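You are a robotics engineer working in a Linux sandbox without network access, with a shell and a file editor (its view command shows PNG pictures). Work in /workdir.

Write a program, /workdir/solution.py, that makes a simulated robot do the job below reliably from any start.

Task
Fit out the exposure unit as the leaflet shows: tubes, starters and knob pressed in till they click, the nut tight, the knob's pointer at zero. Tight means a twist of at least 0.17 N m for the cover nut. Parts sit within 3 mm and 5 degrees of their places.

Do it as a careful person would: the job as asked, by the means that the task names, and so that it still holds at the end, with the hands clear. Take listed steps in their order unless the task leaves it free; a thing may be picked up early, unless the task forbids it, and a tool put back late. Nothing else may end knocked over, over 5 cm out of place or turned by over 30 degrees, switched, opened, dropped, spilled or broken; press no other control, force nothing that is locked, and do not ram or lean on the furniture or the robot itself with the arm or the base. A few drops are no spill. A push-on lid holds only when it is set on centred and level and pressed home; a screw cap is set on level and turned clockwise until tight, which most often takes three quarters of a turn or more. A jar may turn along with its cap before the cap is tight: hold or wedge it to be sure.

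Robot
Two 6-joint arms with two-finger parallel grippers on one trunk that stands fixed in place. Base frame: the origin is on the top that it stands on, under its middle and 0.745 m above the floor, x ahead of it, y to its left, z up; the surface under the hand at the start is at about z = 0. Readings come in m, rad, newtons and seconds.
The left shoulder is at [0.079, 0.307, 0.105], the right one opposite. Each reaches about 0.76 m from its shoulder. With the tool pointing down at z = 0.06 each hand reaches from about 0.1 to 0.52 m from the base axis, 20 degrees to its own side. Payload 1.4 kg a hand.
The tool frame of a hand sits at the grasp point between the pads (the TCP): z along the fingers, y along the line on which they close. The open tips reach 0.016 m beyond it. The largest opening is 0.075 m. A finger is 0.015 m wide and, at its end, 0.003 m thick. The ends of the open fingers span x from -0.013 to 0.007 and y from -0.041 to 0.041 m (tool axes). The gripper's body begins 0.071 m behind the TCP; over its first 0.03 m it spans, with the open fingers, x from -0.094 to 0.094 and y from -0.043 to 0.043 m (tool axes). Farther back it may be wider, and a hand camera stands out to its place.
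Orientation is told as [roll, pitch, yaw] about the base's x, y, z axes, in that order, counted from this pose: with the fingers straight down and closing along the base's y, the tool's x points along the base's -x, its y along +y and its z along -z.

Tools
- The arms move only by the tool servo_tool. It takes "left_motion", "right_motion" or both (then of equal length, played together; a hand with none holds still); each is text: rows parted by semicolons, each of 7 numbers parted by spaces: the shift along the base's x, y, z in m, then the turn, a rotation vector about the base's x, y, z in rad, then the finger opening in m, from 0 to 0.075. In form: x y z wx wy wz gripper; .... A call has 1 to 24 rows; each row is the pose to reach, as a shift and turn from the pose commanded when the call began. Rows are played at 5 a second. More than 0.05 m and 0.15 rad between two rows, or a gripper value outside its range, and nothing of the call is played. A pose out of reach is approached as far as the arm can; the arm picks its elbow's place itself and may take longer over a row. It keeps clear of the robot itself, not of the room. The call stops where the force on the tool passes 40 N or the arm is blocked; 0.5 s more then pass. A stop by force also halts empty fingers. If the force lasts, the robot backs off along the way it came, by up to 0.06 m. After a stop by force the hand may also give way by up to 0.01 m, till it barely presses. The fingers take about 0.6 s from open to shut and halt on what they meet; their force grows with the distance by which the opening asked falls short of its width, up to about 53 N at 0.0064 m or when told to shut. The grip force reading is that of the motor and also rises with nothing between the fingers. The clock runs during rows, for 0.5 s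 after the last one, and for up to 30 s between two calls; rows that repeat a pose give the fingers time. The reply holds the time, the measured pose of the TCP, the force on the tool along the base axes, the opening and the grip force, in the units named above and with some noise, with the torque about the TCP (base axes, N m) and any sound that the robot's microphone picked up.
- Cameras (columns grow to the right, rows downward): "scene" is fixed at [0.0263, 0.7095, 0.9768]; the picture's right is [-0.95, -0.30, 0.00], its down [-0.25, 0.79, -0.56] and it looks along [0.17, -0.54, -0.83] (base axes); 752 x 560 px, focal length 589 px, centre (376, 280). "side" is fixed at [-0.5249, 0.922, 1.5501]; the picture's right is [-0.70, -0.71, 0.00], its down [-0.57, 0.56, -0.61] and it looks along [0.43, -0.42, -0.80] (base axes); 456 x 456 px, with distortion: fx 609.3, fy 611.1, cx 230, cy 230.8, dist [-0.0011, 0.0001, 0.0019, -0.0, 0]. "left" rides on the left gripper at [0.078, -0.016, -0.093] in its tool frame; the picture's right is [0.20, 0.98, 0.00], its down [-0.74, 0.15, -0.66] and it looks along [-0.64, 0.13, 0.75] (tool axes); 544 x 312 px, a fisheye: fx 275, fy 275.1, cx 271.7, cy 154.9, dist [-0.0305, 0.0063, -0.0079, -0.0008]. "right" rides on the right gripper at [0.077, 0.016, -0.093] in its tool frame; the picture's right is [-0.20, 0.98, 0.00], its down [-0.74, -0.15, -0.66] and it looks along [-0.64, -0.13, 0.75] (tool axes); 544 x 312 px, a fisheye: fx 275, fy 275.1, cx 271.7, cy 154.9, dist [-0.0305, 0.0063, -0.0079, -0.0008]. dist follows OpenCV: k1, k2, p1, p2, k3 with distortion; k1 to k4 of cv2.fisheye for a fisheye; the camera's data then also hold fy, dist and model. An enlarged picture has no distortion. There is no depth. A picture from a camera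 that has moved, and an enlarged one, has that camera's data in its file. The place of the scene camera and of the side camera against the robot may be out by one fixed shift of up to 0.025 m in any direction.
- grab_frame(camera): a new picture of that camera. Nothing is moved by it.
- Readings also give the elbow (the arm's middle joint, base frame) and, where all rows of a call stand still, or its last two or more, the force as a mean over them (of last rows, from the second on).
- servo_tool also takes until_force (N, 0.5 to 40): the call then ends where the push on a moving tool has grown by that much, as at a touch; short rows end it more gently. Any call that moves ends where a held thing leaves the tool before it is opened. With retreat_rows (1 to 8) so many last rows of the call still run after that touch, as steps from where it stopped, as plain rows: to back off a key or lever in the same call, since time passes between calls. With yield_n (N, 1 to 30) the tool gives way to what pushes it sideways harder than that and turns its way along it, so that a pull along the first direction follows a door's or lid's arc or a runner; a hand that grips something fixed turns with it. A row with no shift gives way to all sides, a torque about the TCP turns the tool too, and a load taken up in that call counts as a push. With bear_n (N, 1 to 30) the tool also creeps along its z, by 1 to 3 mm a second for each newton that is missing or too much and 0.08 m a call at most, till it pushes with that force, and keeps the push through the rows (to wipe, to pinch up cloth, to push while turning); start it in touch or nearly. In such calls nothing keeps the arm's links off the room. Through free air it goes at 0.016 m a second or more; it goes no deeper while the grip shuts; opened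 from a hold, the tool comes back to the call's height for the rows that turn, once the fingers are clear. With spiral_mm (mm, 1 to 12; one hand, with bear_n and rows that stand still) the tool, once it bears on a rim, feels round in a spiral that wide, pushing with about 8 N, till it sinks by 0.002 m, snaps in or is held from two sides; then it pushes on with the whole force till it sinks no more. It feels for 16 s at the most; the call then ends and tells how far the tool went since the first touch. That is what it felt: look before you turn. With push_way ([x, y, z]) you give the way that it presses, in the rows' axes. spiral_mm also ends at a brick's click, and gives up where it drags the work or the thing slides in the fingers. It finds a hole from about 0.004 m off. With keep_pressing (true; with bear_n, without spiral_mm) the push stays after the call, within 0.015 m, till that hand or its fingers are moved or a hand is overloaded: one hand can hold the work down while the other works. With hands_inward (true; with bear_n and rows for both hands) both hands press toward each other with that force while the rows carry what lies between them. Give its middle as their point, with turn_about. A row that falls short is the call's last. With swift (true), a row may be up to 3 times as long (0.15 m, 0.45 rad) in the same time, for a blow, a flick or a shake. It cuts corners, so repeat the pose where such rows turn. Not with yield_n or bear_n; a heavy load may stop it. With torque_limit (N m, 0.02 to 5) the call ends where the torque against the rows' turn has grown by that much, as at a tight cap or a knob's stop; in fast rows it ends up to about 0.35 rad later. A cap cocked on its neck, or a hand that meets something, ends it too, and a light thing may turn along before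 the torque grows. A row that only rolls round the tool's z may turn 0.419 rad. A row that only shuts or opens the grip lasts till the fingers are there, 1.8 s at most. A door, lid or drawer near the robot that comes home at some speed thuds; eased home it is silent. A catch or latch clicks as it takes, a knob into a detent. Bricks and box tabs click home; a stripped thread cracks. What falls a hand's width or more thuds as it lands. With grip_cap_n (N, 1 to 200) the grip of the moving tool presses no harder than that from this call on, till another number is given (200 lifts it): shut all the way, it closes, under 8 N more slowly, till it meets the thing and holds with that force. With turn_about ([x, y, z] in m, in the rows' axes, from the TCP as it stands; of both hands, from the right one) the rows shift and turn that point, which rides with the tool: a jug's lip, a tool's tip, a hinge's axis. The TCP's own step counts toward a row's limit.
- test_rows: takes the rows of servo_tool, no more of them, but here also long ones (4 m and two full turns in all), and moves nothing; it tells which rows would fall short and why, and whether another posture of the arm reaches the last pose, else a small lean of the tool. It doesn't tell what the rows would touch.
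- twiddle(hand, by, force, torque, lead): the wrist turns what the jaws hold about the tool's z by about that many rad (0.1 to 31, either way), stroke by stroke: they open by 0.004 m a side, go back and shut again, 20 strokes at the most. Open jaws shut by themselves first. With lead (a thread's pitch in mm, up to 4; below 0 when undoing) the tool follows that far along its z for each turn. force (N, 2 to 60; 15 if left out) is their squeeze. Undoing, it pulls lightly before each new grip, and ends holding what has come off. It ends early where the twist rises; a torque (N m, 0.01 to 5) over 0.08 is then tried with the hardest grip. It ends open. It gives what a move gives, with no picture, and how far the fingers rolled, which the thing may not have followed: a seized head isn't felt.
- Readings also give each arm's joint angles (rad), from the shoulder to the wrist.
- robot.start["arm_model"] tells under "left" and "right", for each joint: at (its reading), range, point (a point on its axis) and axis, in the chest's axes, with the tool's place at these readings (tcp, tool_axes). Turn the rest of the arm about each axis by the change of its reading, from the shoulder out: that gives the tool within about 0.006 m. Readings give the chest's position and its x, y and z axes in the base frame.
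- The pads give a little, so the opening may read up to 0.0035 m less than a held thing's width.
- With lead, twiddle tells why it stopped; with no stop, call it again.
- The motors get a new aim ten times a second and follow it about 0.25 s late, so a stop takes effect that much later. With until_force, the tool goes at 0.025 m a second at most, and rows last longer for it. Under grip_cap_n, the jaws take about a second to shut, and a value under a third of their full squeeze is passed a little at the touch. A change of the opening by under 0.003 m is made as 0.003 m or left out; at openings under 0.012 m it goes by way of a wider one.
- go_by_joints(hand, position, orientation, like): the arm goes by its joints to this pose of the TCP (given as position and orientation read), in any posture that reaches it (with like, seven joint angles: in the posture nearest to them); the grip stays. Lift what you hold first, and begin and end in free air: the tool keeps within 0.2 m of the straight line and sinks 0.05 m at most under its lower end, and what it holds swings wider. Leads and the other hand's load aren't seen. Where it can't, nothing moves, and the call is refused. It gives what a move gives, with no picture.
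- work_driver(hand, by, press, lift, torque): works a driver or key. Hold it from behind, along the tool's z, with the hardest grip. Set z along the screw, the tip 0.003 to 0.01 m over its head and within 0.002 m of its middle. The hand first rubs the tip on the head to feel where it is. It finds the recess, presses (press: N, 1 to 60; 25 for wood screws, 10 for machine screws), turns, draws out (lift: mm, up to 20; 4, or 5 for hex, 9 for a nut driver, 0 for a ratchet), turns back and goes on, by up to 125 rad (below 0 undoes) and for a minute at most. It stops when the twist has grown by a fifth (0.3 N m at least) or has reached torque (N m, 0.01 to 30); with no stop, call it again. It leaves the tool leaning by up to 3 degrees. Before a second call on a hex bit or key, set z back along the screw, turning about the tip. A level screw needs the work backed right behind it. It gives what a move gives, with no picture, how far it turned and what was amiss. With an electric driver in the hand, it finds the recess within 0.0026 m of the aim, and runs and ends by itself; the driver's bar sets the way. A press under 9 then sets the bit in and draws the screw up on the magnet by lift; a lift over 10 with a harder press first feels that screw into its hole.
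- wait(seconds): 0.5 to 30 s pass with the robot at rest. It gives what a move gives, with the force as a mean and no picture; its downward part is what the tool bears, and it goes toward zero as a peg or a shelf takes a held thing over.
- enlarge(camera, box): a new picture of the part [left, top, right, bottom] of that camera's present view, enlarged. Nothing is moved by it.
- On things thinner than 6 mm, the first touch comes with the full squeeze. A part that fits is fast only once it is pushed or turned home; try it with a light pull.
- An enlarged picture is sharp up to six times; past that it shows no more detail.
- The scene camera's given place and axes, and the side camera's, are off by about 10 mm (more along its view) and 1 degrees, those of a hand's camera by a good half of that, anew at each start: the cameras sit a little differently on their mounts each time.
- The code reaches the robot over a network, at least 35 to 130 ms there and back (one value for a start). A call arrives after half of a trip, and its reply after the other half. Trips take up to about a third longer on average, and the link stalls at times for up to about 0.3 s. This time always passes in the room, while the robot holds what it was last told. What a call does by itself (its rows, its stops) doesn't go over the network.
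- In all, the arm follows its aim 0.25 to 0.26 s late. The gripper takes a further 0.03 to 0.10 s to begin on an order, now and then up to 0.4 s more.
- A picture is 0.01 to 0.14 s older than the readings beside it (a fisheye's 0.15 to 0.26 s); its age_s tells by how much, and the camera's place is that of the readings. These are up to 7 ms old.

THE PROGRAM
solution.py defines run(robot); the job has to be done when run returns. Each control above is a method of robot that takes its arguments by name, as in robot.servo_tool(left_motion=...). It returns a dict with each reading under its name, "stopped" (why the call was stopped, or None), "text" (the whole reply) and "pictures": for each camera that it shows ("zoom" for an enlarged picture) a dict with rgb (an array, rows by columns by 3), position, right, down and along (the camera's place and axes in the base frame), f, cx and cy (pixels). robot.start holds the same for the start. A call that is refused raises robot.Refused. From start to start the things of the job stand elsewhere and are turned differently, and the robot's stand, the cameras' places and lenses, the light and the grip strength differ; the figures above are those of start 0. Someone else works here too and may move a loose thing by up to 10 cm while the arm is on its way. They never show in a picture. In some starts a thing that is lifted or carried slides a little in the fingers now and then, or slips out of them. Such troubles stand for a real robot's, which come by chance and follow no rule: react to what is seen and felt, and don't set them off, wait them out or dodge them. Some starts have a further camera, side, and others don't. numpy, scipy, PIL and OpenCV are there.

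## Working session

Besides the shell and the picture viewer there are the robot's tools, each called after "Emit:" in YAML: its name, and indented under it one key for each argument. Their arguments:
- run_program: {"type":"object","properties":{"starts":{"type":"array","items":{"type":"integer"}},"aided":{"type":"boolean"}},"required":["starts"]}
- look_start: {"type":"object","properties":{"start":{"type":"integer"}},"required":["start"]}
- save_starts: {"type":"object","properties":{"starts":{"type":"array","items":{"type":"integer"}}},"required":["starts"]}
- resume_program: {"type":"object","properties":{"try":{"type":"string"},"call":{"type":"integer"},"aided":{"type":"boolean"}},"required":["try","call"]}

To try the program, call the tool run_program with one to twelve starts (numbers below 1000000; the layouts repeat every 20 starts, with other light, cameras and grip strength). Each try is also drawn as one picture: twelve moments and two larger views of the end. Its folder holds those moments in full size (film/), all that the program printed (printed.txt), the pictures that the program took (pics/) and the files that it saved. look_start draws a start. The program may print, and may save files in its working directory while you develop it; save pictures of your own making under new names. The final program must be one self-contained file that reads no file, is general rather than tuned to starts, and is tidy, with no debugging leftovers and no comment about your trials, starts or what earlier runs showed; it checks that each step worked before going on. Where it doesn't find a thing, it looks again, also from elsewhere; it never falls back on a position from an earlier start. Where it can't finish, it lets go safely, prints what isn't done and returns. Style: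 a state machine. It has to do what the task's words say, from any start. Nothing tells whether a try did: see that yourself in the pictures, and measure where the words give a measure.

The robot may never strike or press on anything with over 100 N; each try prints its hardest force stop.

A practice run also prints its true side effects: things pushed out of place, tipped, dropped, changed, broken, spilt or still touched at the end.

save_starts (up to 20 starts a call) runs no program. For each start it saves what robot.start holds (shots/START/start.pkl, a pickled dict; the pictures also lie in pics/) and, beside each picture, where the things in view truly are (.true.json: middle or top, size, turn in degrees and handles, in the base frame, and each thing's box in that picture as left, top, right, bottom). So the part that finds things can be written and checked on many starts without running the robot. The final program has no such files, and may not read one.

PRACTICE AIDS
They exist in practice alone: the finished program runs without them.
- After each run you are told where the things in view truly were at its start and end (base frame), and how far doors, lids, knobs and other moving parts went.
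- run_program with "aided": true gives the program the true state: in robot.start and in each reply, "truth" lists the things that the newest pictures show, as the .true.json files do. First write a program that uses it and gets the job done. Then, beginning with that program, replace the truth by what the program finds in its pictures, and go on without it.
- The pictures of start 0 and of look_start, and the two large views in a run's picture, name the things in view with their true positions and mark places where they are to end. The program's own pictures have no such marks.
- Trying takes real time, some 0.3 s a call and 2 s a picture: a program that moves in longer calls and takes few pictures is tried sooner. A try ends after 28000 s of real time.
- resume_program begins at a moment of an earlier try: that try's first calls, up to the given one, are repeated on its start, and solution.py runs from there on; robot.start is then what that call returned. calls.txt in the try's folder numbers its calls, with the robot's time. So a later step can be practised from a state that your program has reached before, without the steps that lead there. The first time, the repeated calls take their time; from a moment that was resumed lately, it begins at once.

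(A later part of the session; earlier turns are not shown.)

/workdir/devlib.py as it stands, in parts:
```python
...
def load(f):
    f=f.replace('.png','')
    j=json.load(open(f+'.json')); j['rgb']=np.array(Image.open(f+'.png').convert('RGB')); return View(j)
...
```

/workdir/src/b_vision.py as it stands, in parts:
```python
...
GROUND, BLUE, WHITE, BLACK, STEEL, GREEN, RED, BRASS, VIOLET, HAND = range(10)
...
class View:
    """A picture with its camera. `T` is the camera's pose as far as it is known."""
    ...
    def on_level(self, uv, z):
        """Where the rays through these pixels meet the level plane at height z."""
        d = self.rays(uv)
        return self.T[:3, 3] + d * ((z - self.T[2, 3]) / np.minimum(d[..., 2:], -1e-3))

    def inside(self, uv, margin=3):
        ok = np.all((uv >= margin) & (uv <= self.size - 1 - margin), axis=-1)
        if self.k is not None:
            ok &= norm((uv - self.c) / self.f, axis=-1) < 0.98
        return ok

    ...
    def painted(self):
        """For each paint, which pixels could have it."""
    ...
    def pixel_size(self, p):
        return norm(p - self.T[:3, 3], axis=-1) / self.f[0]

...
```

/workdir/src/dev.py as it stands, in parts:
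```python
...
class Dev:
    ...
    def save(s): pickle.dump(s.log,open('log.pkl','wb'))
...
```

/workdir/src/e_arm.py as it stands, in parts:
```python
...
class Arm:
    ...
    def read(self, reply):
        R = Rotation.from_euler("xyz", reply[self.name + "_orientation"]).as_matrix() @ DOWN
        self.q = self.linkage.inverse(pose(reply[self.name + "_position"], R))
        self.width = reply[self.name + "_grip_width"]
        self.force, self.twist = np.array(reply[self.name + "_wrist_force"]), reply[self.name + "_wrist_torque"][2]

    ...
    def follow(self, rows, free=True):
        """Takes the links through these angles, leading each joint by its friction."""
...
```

View /tmp/m.png

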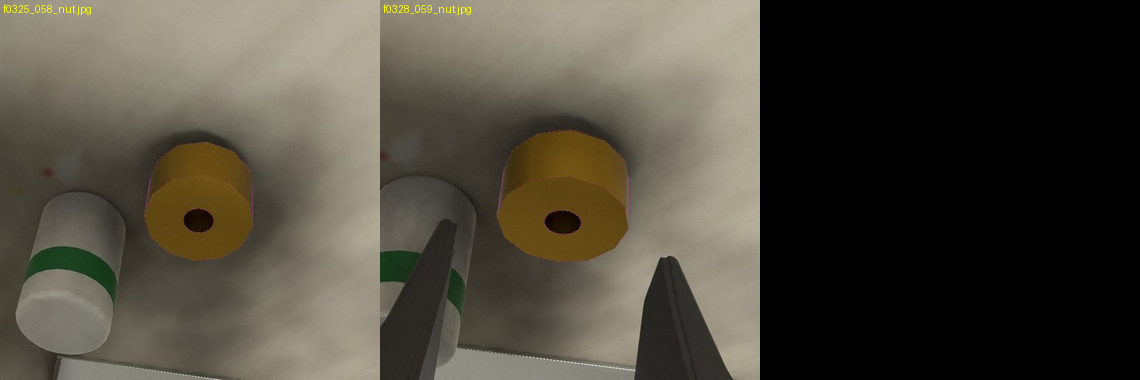

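```bash
cd /workdir && cat > tg.py <<'E'
exec(open('/workdir/tp.py').read().split("if __name__")[0])
from PIL import Image
ims=[]
for f in sys.argv[1:]:
    d=json.load(open(f[:-4]+'.json')); d['rgb']=np.array(Image.open(f).convert('RGB')); v=View(d)
    m=v.painted(); im=d['rgb'].copy()
    n,lab,st,mid=cv2.connectedComponentsWithStats(m[GREEN].astype(np.uint8))
    print(f[-14:],[(tuple(np.round(mid[k]).astype(int).tolist()),int(st[k,4]),round(float(st[k,4]*v.pixel_size(v.on_level(mid[k],0))**2*1e6))) for k in range(1,n)])
    ims.append(im)
Image.fromarray(np.vstack([np.hstack(ims[i:i+2]) for i in range(0,len(ims),2)])).save('/tmp/m.png')
E
python3 tg.py runs/011_start3/pics/0{43,49,56,59}_*t.png
```

```text
s/043_left.png [((513, 7), 381, 1285), ((208, 8), 14, 24), ((271, 151), 108, 143)]
s/049_left.png [((274, 118), 118, 157)]
/056_right.png [((60, 2), 6, 16), ((103, 171), 76, 133)]
/059_right.png [((127, 61), 77, 133)]
```

View /tmp/m.png

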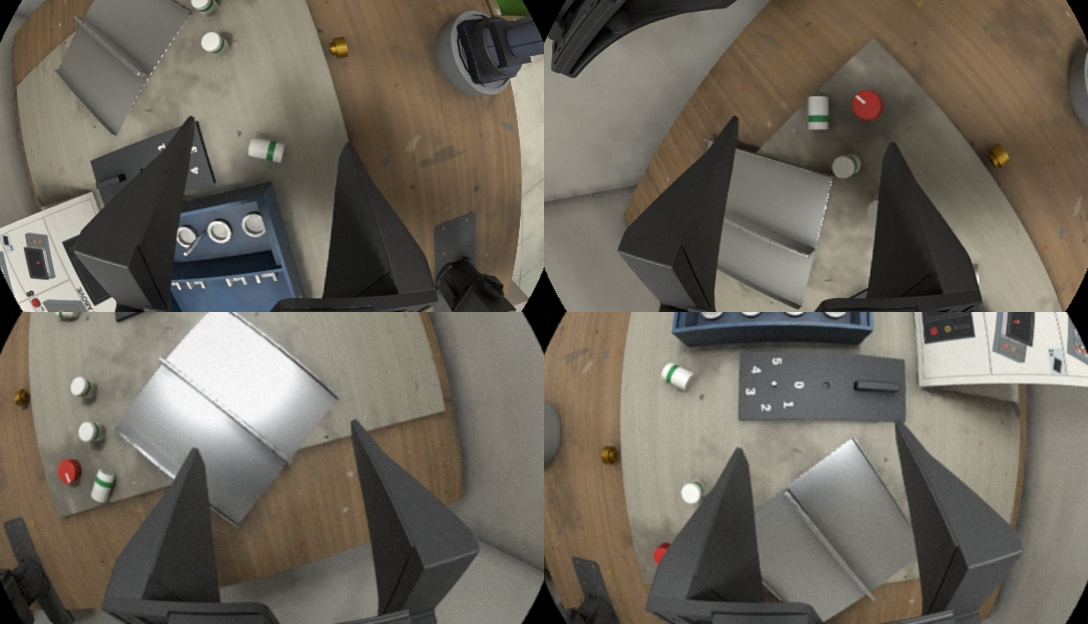

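```bash
cd /workdir
cat > tg.py <<'E'
exec(open('/workdir/tp.py').read().split("if __name__")[0])
from PIL import Image
import glob
ims=[]
for f in sys.argv[1:]:
    d=json.load(open(f[:-4]+'.json')); d['rgb']=np.array(Image.open(f).convert('RGB')); v=View(d); im=d['rgb'].copy()
    r,g,b=cv2.GaussianBlur(v.rgb.astype(np.float32),(0,0),0.9).transpose(2,0,1)
    gr=np.minimum(*[(lambda e:e-cv2.medianBlur(np.clip(e+128,0,255).astype(np.uint8),25)+128.)(g-o) for o in (r,b-0)])
    gr=np.minimum(gr,g-np.maximum(r,b)+4)
    n,lab,st,mid=cv2.connectedComponentsWithStats((gr>5).astype(np.uint8))
    out=[]
    for k in range(1,n):
        if st[k,4]>=5 and v.inside(mid[k]):
            pk=gr[lab==k].max(); out.append('%d/%d'%(st[k,4],pk)); cv2.circle(im,tuple(np.round(mid[k]).astype(int).tolist()),14,(255,0,255),1); cv2.putText(im,out[-1],tuple((np.round(mid[k]).astype(int)+(12,22)).tolist()),0,0.5,(255,0,255),1)
    ims.append(cv2.resize(im,None,fx=.72,fy=.72,interpolation=cv2.INTER_AREA))
Image.fromarray(np.vstack([np.hstack(ims[i:i+3]) for i in range(0,len(ims),3)])).save('/tmp/m.png')
E
python3 tg.py runs/011_start3/pics/0{43,49,56,59}_*t.png $(for s in 011_start0 011_start2 010_start9 010_start16; do ls runs/$s/pics/0[456]*t.png | sed -n '1p;3p'; done)
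```

```text
(no output)
```

View /tmp/m.png

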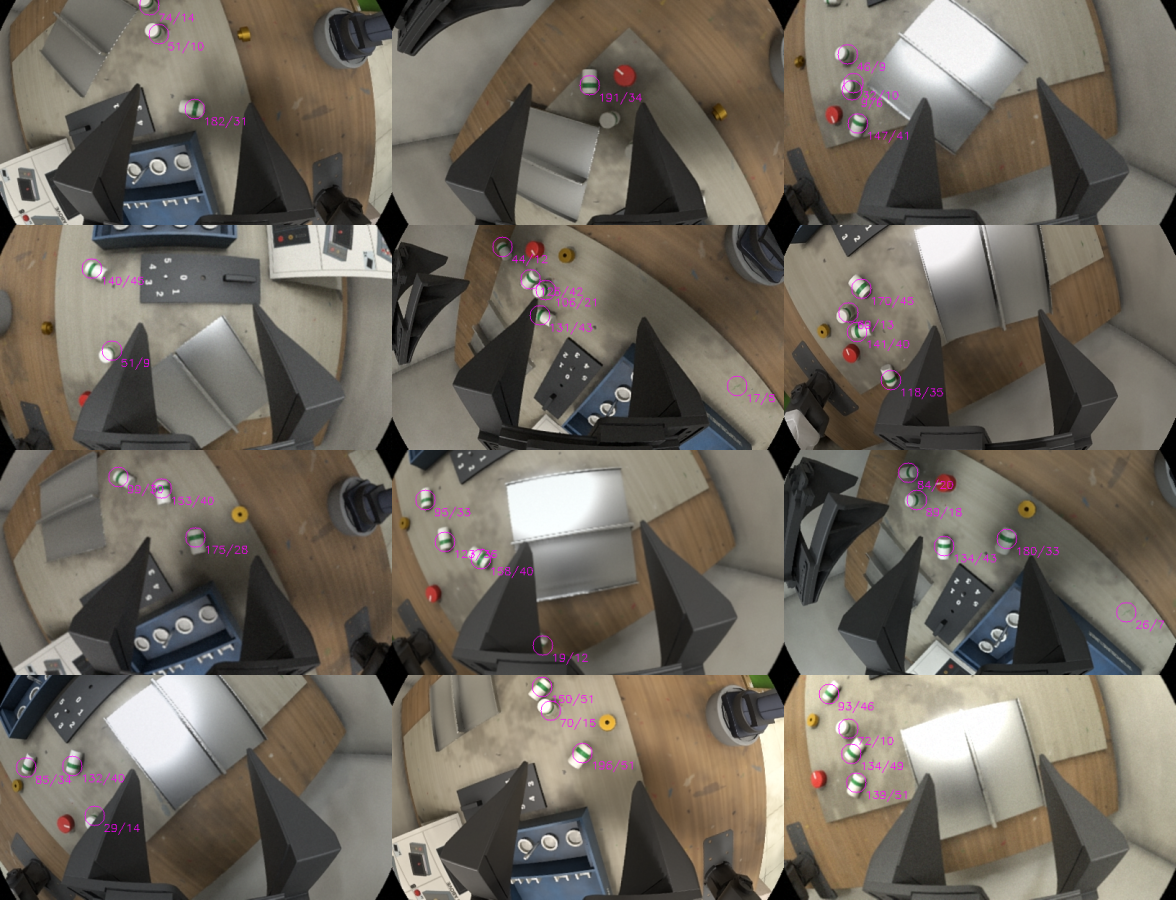

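```bash
cd /workdir && wc -l src/* && cat build.sh && cat src/a_base.py src/b_vision.py
```

```text
   102 src/a_base.py
   352 src/b_vision.py
   165 src/c_models.py
    77 src/d_linkage.py
    43 src/dev.py
   141 src/devtail.py
   247 src/e_arm.py
   162 src/f_plan.py
    92 src/f_search.py
   326 src/g_skills.py
   160 src/h_job.py
    36 src/kin.py
  1903 total
#!/bin/sh
cd /workdir; : > solution.py
for f in src/[a-z]_*.py; do cat $f >> solution.py; printf '\n\n' >> solution.py; done
[ -n "$1" ] && cat src/devtail.py "$@" >> solution.py
python3 -c "compile(open('/workdir/solution.py').read(),'s','exec')" && wc -l solution.py
import itertools
import re

import cv2
import numpy as np
from scipy import ndimage
from scipy.spatial.transform import Rotation

# ---------------------------------------------------------------- rigid motions

DEG = np.pi / 180
EX, EY, EZ = np.eye(3)
DOWN = np.diag([-1.0, 1.0, -1.0])
norm = np.linalg.norm


def rot(v):
    return cv2.Rodrigues(np.asarray(v, float))[0]


def rotvec(R):
    return Rotation.from_matrix(R).as_rotvec()


def unit(v):
    return v / (norm(v, axis=-1, keepdims=True) + 1e-12)


def wrap(angle, period=2 * np.pi):
    return (angle + period / 2) % period - period / 2


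def pose(p=(0, 0, 0), R=None, yaw=0.0):
    T = np.eye(4)
    T[:3, :3] = rot(EZ * yaw) if R is None else R
    T[:3, 3] = p
    return T


def inv(T):
    return np.linalg.inv(T)


def apply(T, P):
    return np.asarray(P, float) @ T[:3, :3].T + T[:3, 3]


def apply_all(poses, P):
    return P @ np.swapaxes(poses[:, :3, :3], 1, 2) + poses[:, None, :3, 3]


def raised(T, height):
    return pose(EZ * height) @ T


def moved(T, shift=(0, 0, 0), turn=(0, 0, 0)):
    """T shifted, and turned about its own origin, along the axes of the outer frame."""
    return pose(T[:3, 3] + shift, rot(turn) @ T[:3, :3])


def spins(count):
    return np.array([pose(yaw=2 * np.pi * k / count) for k in range(count)])


def combine(A, B):
    return (A[:, None] @ B[None]).reshape(-1, 4, 4)


def gap(A, B):
    """The shift and turn that take pose B to pose A."""
    return np.r_[A[:3, 3] - B[:3, 3], rotvec(A[:3, :3] @ B[:3, :3].T)]


def yaw_of(T):
    return np.arctan2(T[1, 0], T[0, 0])


def squared_up(R):
    u, _, v = np.linalg.svd(R)
    return u @ v


def turn_onto(a, b):
    """The shortest rotation that takes direction a to direction b."""
    axis = np.cross(a, b)
    return rot(unit(axis) * np.arctan2(norm(axis), a @ b))


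def spread(shift, turn, R=np.eye(3)):
    """Covariance of a pose from its deviations (m, degrees) along the axes R."""
    S = np.r_[np.broadcast_to(shift, 3), np.broadcast_to(turn, 3) * DEG]
    B = np.kron(np.eye(2), R)
    return B @ np.diag(S ** 2) @ B.T


def lever(arm):
    """Maps a shift and turn at one point to those of a point that lies `arm` from it."""
    B = np.eye(6)
    B[:3, 3:] = np.cross(np.eye(3), arm).T
    return B


# ---------------------------------------------------------------- pictures and model fitting

GROUND, BLUE, WHITE, BLACK, STEEL, GREEN, RED, BRASS, VIOLET, HAND = range(10)
PAINT = np.array([(150, 138, 118), (65, 90, 125), (235, 230, 222), (50, 50, 50), (150, 148, 145), (45, 140, 75),
                  (205, 40, 40), (175, 125, 25), (180, 165, 220), (50, 50, 50)], float)
CHANNELS = np.array([[1 / 3, 1 / 3, 1 / 3], [-1, 0, 1], [-0.6, 1.2, -0.6]])


class View:
    """A picture with its camera. `T` is the camera's pose as far as it is known."""

    def __init__(self, picture):
        self.rgb = np.asarray(picture["rgb"])
        axes = np.array([picture["right"], picture["down"], picture["along"]], float).T
        self.T = pose(picture["position"], squared_up(axes))
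        self.f = np.array([picture["f"], picture.get("fy", picture["f"])], float)
        self.c = np.array([picture["cx"], picture["cy"]], float) - 0.5
        self.k = np.array(picture["dist"], float) if picture.get("model") == "fisheye" else None
        self.size = np.array(self.rgb.shape[1::-1])
        self.channels = (self.rgb.astype(np.float32) @ CHANNELS.T).astype(np.float32)
        self.cover, self.slopes = [], {}
        self.open = np.ones(self.rgb.shape[:2], bool)

    def bend(self, angle):
        return angle * (1 + sum(k * angle ** (2 * i + 2) for i, k in enumerate(self.k)))

    def project(self, P):
        X = (P - self.T[:3, 3]) @ self.T[:3, :3]
        if self.k is None:
            return X[..., :2] / np.maximum(X[..., 2:], 1e-4) * self.f + self.c
        r = norm(X[..., :2], axis=-1, keepdims=True) + 1e-12
        return X[..., :2] / r * self.bend(np.minimum(np.arctan2(r, X[..., 2:]), 1.4)) * self.f + self.c

    def rays(self, uv):
        m = (np.asarray(uv, float) - self.c) / self.f
        if self.k is not None:
            r = norm(m, axis=-1, keepdims=True) + 1e-12
            angles = np.linspace(0, 1.4, 200)
            m = m / r * np.tan(np.interp(r, self.bend(angles), angles))
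        return unit(np.concatenate([m, np.ones_like(m[..., :1])], -1)) @ self.T[:3, :3].T

    def on_level(self, uv, z):
        """Where the rays through these pixels meet the level plane at height z."""
        d = self.rays(uv)
        return self.T[:3, 3] + d * ((z - self.T[2, 3]) / np.minimum(d[..., 2:], -1e-3))

    def inside(self, uv, margin=3):
        ok = np.all((uv >= margin) & (uv <= self.size - 1 - margin), axis=-1)
        if self.k is not None:
            ok &= norm((uv - self.c) / self.f, axis=-1) < 0.98
        return ok

    def pixels(self, uv):
        """The rows and columns of the pixels nearest to uv."""
        u, v = np.moveaxis(np.clip(np.rint(uv), 0, self.size - 1).astype(int), -1, 0)
        return v, u

    def lattice(self, step):
        return np.mgrid[0:self.size[1]:step, 0:self.size[0]:step].transpose(1, 2, 0)[..., ::-1].astype(float)

    def levelled(self, cell):
        """The same picture as a camera at this place would take it looking straight down, a pixel for each cell."""
        half = int(1.4 * self.T[2, 3] / cell)
        top = View({"rgb": np.zeros((2 * half, 2 * half, 3), np.uint8), "position": self.T[:3, 3], "right": -EY,
                    "down": -EX, "along": -EZ, "f": self.T[2, 3] / cell, "cx": half, "cy": half})
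        uv = self.project(top.on_level(top.lattice(1), 0)).astype(np.float32)
        top.channels = cv2.remap(cv2.GaussianBlur(self.channels, (0, 0), 0.8), uv, None, cv2.INTER_LINEAR)
        top.open = self.inside(uv, 6) & self.open[self.pixels(uv)]
        return top

    def blank_out(self, bodies):
        """Marks the pixels that show these bodies or the hand as of no use."""
        uv = self.lattice(3)
        free = np.isinf(cast([*bodies, *self.cover], self.T[:3, 3], self.rays(uv).reshape(-1, 3))[0])
        free = ndimage.binary_erosion(free.reshape(uv.shape[:2]) & self.inside(uv, 0), border_value=1)
        self.open = np.kron(free, np.ones((3, 3), bool))[:self.size[1], :self.size[0]]

    def painted(self):
        """For each paint, which pixels could have it."""
        r, g, b = np.log(cv2.GaussianBlur(self.rgb, (0, 0), 0.7) + 8.0).transpose(2, 0, 1)
        red, blue, light = r - g, b - g, np.exp(g - np.percentile(g, 85))
        grey = (np.abs(red) < 0.14) & (np.abs(blue) < 0.17)
        return {BLUE: (red < -0.08) & (blue > 0.06), WHITE: (red > -0.2) & (red < 0.4) & (np.abs(blue) < 0.2),
                BLACK: grey & (light < 0.72), STEEL: (np.abs(red) < 0.08) & (np.abs(blue) < 0.11) | (light > 1.3),
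                GREEN: (red < -0.25) & (blue < -0.1), RED: red > 0.55, VIOLET: (blue > 0.08) & (red > -0.06),
                BRASS: (blue < -0.35 - red) & (red > -0.05) & (red < 0.5)}

    def pixel_size(self, p):
        return norm(p - self.T[:3, 3], axis=-1) / self.f[0]

    def slope(self, blur):
        """Colour gradients (rows, columns, direction, channel), scaled to read as the height of a step."""
        if blur not in self.slopes:
            soft = cv2.GaussianBlur(self.channels, (0, 0), blur)
            both = [cv2.Sobel(soft, cv2.CV_32F, dx, 1 - dx, ksize=1) for dx in (1, 0)]
            self.slopes = {blur: np.stack(both, 2) * (1.25 * blur)}
        return self.slopes[blur]


def box(x0, x1, y0, y1, z0, z1, paint):
    return wedge(z0, (x0, x1, y0, y1), z1, (x0, x1, y0, y1), paint)


def wedge(z0, section0, z1, section1, paint):
    """The block between two level rectangles (x0, x1, y0, y1): its eight corners and its paint."""
    levels = sorted([(z0, section0), (z1, section1)])
    return [(x, y, z) for z, s in levels for x in sorted(s[:2]) for y in sorted(s[2:])], paint


class Shape:
    """A rigid model made of blocks and of rounds along z (x, y, radius, bore, z0, z1, paint)."""

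    FACES = np.array([(0, 1, 2), (4, 6, 5), (0, 4, 1), (2, 3, 6), (0, 2, 4), (1, 5, 3)])
    EDGES = np.array([(a, a | bit) for a in range(8) for bit in (1, 2, 4) if not a & bit])

    def __init__(self, blocks=(), rounds=()):
        self.corners = np.array([corners for corners, _ in blocks], float).reshape(-1, 8, 3)
        self.paints = np.array([paint for _, paint in blocks], int)
        self.rounds = np.array(rounds, float).reshape(-1, 7)
        a, b, c = (self.corners[:, self.FACES[:, k]] for k in range(3))
        self.normals = unit(np.cross(b - a, c - a))
        self.offsets = (self.normals * a).sum(2)
        self.points = self.edges(np.zeros(3), lambda at: np.full(len(at), 0.004))[0]
        self.lo, self.hi = self.points.min(0), self.points.max(0)
        ring = spins(12)[:, :3, 0]
        self.pieces = [*self.corners, *[np.vstack([(x, y, z) + r * ring for z in zs]) for x, y, r, _, *zs, _ in self.rounds]]

    def contains(self, P, margin):
        """Which of the points lie in the shape grown by the margin."""
        x, y, r, _, z0, z1, _ = self.rounds.T
        in_block = (np.einsum("...i,kfi->...kf", P, self.normals) < self.offsets + margin).all(-1).any(-1)
        X, Y, Z = np.moveaxis(P[..., None], -2, 0)
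        return in_block | ((np.hypot(X - x, Y - y) < r + margin) & (Z > z0 - margin) & (Z < z1 + margin)).any(-1)

    @staticmethod
    def passing(eye, d, centres, radii):
        """The pairs of a ray and a ball that it passes through."""
        to = centres - eye
        return np.nonzero((to ** 2).sum(1) - (d @ to.T) ** 2 < radii ** 2)

    def block_hits(self, eye, d):
        centres = self.corners.mean(1)
        ray, k = self.passing(eye, d, centres, norm(self.corners - centres[:, None], axis=2).max(1))
        rate = np.einsum("pfi,pi->pf", self.normals[k], d[ray])
        t = (self.offsets - self.normals @ eye)[k] / np.where(rate == 0, 1e-12, rate)
        enter = np.where(rate < 0, t, -np.inf)
        hit = enter.max(1) <= np.where(rate < 0, np.inf, t).min(1)
        ray, k, enter = ray[hit], k[hit], enter[hit]
        yield ray, enter.max(1), self.paints[k], self.normals[k, enter.argmax(1)]

    def round_hits(self, eye, d):
        x, y, r, _, z0, z1, _ = self.rounds.T
        ray, k = self.passing(eye, d, np.c_[x, y, (z0 + z1) / 2], np.hypot(r, (z1 - z0) / 2))
        x, y, r, bore, z0, z1, paint = self.rounds[k].T
        flat, rise, e = d[ray] * (1, 1, 0), d[ray, 2] + 1e-12, np.c_[eye[0] - x, eye[1] - y, 0 * x]
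        a, b = (flat ** 2).sum(1) + 1e-12, (flat * e).sum(1)
        for radius, side in ((r, 1), (bore, -1)):
            root = b * b - a * ((e * e).sum(1) - radius ** 2)
            t = (-b - side * np.sqrt(np.abs(root))) / a
            hit = (root > 0) & (eye[2] + t * rise > z0) & (eye[2] + t * rise < z1)
            yield ray[hit], t[hit], paint[hit], side * unit(e + t[:, None] * flat)[hit]
        t = (np.where(rise < 0, z1, z0) - eye[2]) / rise
        off = norm(e + t[:, None] * flat, axis=1)
        hit = (off < r) & (off >= bore)
        yield ray[hit], t[hit], paint[hit], -np.sign(rise[hit])[:, None] * EZ

    def hits(self, eye, d):
        """All that the rays d from eye meet: the ray's number, depth, paint and surface normal."""
        if len(self.corners):
            yield from self.block_hits(eye, d)
        if len(self.rounds):
            yield from self.round_hits(eye, d)

    def edges(self, eye, step):
        """Points and directions on all that may show as an edge from eye; step(points) gives their spacing."""
        lines, P, D = [self.corners[:, self.EDGES].reshape(-1, 2, 3)], [], []
        for x, y, r, bore, z0, z1, _ in self.rounds:
            for radius, z in itertools.product((r, bore)[:1 + (bore > 0)], (z0, z1)):
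                count = np.clip(2 * np.pi * radius / step(np.array([[x, y, z]]))[0], 8, 48)
                a = np.linspace(0, 2 * np.pi, int(count), endpoint=False)
                P.append(np.c_[x + radius * np.cos(a), y + radius * np.sin(a), np.full(len(a), z)])
                D.append(np.c_[-np.sin(a), np.cos(a), 0 * a])
            e = eye[:2] - (x, y)
            for side in (-1, 1):
                a = np.arctan2(e[1], e[0]) + side * np.arccos(r / max(norm(e), r))
                lines.append([[(x + r * np.cos(a), y + r * np.sin(a), z) for z in (z0, z1)]])
        start, end = np.concatenate(lines).transpose(1, 0, 2)
        counts = np.minimum(np.rint(norm(end - start, axis=1) / step((start + end) / 2)), 90).astype(int)
        line = np.repeat(np.arange(len(counts)), counts)
        share = (np.arange(len(line)) - (counts.cumsum() - counts)[line] + 0.5) / counts[line]
        P.append(start[line] + share[:, None] * (end - start)[line])
        D.append(unit(end - start)[line])
        return np.vstack(P), np.vstack(D)


def cast(bodies, eye, d):
    """Depth, paint and surface normal of what the rays d from eye meet first among the (shape, pose) pairs."""
    depth, paint, normal = np.full(len(d), np.inf), np.zeros(len(d), int), np.tile(EZ, (len(d), 1))
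    for shape, T in bodies:
        for ray, t, colour, n in shape.hits(apply(inv(T), eye), d @ T[:3, :3]):
            nearer = np.flatnonzero((t > 0) & (t < depth[ray]))
            k = nearer[np.argsort(-t[nearer])]
            depth[ray[k]], paint[ray[k]], normal[ray[k]] = t[k], colour[k], n[k] @ T[:3, :3].T
    return depth, paint, normal


class Outline:
    """The edge points of a shape that a view shows, with the change of colour to expect across each."""

    def __init__(self, view, shape, T, others=(), spacing=7, clip=True):
        eye = view.T[:3, 3]
        P, D = shape.edges(apply(inv(T), eye), lambda at: spacing * view.pixel_size(apply(T, at)))
        W = apply(T, P)
        uv = view.project(W)
        along = (view.project(W + 1e-4 * D @ T[:3, :3].T) - uv) / 1e-4
        reach = norm(W - eye, axis=1)
        keep = ((W - eye) @ view.T[:3, 2] > 0.02) & (norm(along, axis=1) * reach > 0.25 * view.f[0])
        self.total = int(keep.sum())
        if clip:
            keep &= view.inside(uv)
        P, uv, reach, n = P[keep], uv[keep], reach[keep], unit(along[keep]) @ [[0, 1], [-1, 0]]
        bodies = [(shape, T), *others, *view.cover]
        pixel, rays = reach / view.f[0], [view.rays(uv + s * n) for s in (-0.3, 0.3)]
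        (ta, pa, na), (tb, pb, nb) = (cast(bodies, eye, d) for d in rays)
        behind = (np.minimum([ta, tb], 9) - reach) / pixel
        touch = (np.abs(behind * (np.array(rays) * [na, nb]).sum(2)) < 1) & (np.abs(behind) < 25)
        seen = touch.any(0) & (touch | (behind > -2.5)).all(0) & (pa != HAND) & (pb != HAND)
        keep = seen & ((pa != pb) | ((na * nb).sum(1) < 0.6) | (~touch & (behind > 10)).any(0))
        _, first = np.unique(np.round(P * 5000), axis=0, return_index=True)
        keep &= np.isin(np.arange(len(P)), first)
        self.view, self.P, self.n = view, P[keep], n[keep]
        pa, pb, na, nb = pa[keep], pb[keep], na[keep], nb[keep]
        a, b = (PAINT[p] * (0.55 + 0.45 * np.maximum(m[:, 2:], 0)) @ CHANNELS.T for p, m in ((pa, na), (pb, nb)))
        change = b - a
        vague = ((pa == GROUND) | (pb == GROUND)) & (pa != BLACK) & (pb != BLACK)
        change[vague, 0] *= 0.25
        self.signed = (norm(change, axis=1) > 28) & (pa != STEEL) & (pb != STEEL) & ((pa != pb) | (pa == WHITE))
        self.change = unit(change)
        self.weight = np.where(self.signed, 1.0, 0.6)

    def response(self, step):
        """How much the colour steps (points, ..., channel) look like each point's edge, from 0 to 1."""
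        extra = (slice(None),) + (None,) * (step.ndim - 2)
        size = np.where(self.signed[extra], np.maximum((step * self.change[extra]).sum(-1), 0), norm(step, axis=-1))
        return size ** 2 / (size ** 2 + np.where(self.signed, 22.0, 14.0)[extra] ** 2), size

    def score(self, T, shifts, blur):
        """The mean response with the shape at T moved by each of the shifts."""
        uv = self.view.project(apply(T, self.P)[:, None] + shifts[None])
        pixels = self.view.pixels(uv)
        slope = self.view.slope(blur)[pixels]
        step = slope[:, :, 0] * self.n[:, :1, None] + slope[:, :, 1] * self.n[:, 1:, None]
        good = np.where(self.view.inside(uv) & self.view.open[pixels], self.response(step)[0], 0.25)
        return self.weight @ good / max(self.weight.sum(), 8)

    def candidates(self, T, width):
        """Edges found across each point within `width` pixels: their offsets and strengths."""
        uv = self.view.project(apply(T, self.P))
        s = np.arange(-width - 2.0, width + 2.1, 0.5)
        across = uv[:, None] + s[None, :, None] * self.n[:, None]
        tangent = (self.n @ [[0, -1], [1, 0]])[:, None]
        colour = sum(cv2.remap(self.view.channels, (across + t * tangent).astype(np.float32), None, cv2.INTER_LINEAR,
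                               borderMode=cv2.BORDER_REPLICATE) for t in (-2, -1, 0, 1, 2)) / 5
        good, size = self.response(ndimage.gaussian_filter1d(colour, 1.6, axis=1, order=1) * 6.0)
        left, middle, right = size[:, :-2], size[:, 1:-1], size[:, 2:]
        peak = (middle > left) & (middle >= right)
        offset = s[1:-1] + 0.25 * (left - right) / np.where(peak, left - 2 * middle + right, -1e9)
        return offset, np.where(peak, good[:, 1:-1], 0)

    def jacobian(self, T):
        W = apply(T, self.P)
        uv = self.view.project(W)
        push = np.stack([((self.view.project(W + 1e-5 * e) - uv) * self.n).sum(1) / 1e-5 for e in np.eye(3)], 1)
        return np.c_[push, np.cross(W - T[:3, 3], push)]


class Fit:
    """A shape's pose refined on the edges in some views, from a guess T with covariance `prior`."""

    def __init__(self, views, shape, T, prior, others=(), widths=(12, 6, 3, 1.5, 1), spacing=7, centre=None):
        belief = np.linalg.inv(prior + 1e-12 * np.eye(6))
        centre = T if centre is None else centre
        self.T, self.cov, self.support, self.points = T, prior, 0.0, 0
        for width in widths:
            outlines = [o for o in (Outline(v, shape, self.T, others, spacing) for v in views) if len(o.P)]
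            if not outlines:
                self.support, self.points = 0.0, 0
                return
            found = [o.candidates(self.T, int(np.ceil(2.5 * width))) for o in outlines]
            offset, strength = (np.vstack(part) for part in zip(*found))
            J = np.vstack([o.jacobian(self.T) for o in outlines])
            weight = np.concatenate([o.weight for o in outlines])
            drift, step = gap(self.T, centre), np.zeros(6)
            for sigma in width * np.array([1, 1, 0.8, 0.8, 0.6, 0.6]):
                near = strength * np.exp(-0.5 * ((offset - (J @ step)[:, None]) / sigma) ** 2)
                sure = near.sum(1)
                target = (near * offset).sum(1) / (sure + 1e-9)
                w = weight * sure / (sure + 0.25) / (sigma + 0.5) ** 2 * min(1.0, 80 / len(J))
                H = J.T @ (J * w[:, None]) + belief
                step = np.linalg.solve(H, J.T @ (w * target) - belief @ drift)
            self.T, self.cov = moved(self.T, step[:3], step[3:]), np.linalg.inv(H)
            close = strength * np.exp(-0.5 * ((offset - (J @ step)[:, None]) / 1.5) ** 2)
            self.support, self.points = float(weight @ close.max(1) / weight.sum()), len(J)


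def search(view, shape, poses, shifts, blur, others=(), keep=1, spacing=10):
    """The best few of all poses combined with all shifts, each with its score."""
    found = []
    for T in poses:
        outline = Outline(view, shape, T, others, spacing, clip=False)
        if len(outline.P):
            scores = np.concatenate([outline.score(T, part, blur) for part in np.array_split(shifts, 1 + len(shifts) // 800)])
            found.append((scores.max(), moved(T, shifts[scores.argmax()])))
    return sorted(found, key=lambda entry: -entry[0])[:keep]


def grid(reach, step, a=EX, b=EY):
    """Shifts that fill a disc in the plane of a and b."""
    ticks = np.arange(-np.ceil(reach / step), np.ceil(reach / step) + 1) * step
    return np.array([u * a + v * b for u in ticks for v in ticks if np.hypot(u, v) <= reach + step / 2])


def locate(view, shape, T, cov, others=(), tries=14):
    """The best fit of a shape that is expected at T with covariance cov; it searches first if the doubt is wide."""
    P = apply(T, shape.points)
    shown = P[view.inside(view.project(P))]
    middle = (shown if len(shown) else P).mean(0)
    pixel, arm = view.pixel_size(middle), lever(middle - T[:3, 3])[:3]
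    across = view.T[:3, :2].T @ arm
    doubt = np.sqrt(np.linalg.eigvalsh(across @ cov @ across.T).max()) / pixel
    if doubt < 6:
        return Fit([view], shape, T, cov, others, widths=(max(doubt, 3), 3, 1.5, 1))
    steps = np.random.default_rng(1).multivariate_normal(np.zeros(6), cov, tries) * (np.arange(tries) > 0)[:, None]
    steps -= steps @ across.T @ np.linalg.solve(across @ cov @ across.T, across @ cov)
    blur = float(np.clip(np.rint(doubt / 8), 2, 6))
    shifts = grid(2.8 * doubt * pixel, 1.5 * blur * pixel, *view.T[:3, :2].T)
    found = search(view, shape, [moved(T, step[:3], step[3:]) for step in steps], shifts, blur, others, keep=3)
    fits = [Fit([view], shape, start, cov, others, widths=(8, 5, 3, 1.5, 1), centre=T) for _, start in found or [(0, T)]]
    return max(fits, key=lambda fit: fit.support)


def likeness(view, shape, T, others):
    """How far the picture has the shape's paints where the shape should show, and how much of it is in sight."""
    eye, uv = view.T[:3, 3], view.project(apply(T, shape.points))
    uv = np.stack(np.meshgrid(*np.linspace(uv.min(0), uv.max(0), 48).T), -1).reshape(-1, 2)
    rays = view.rays(uv)
    depth, paint, _ = cast([(shape, T)], eye, rays)
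    shown = (depth < cast([*others, *view.cover], eye, rays)[0] + 0.002) & view.inside(uv) & np.isfinite(depth)
    masks, counts = view.painted(), np.bincount(paint[shown], minlength=HAND)
    shares = [masks[p][view.pixels(uv[shown & (paint == p)])].mean() for p in masks if counts[p]]
    weights = [np.sqrt(counts[p]) for p in masks if counts[p]]
    return np.average(shares, weights=weights) if shares else 0.0, shown.sum() / max(np.isfinite(depth).sum(), 1)
```

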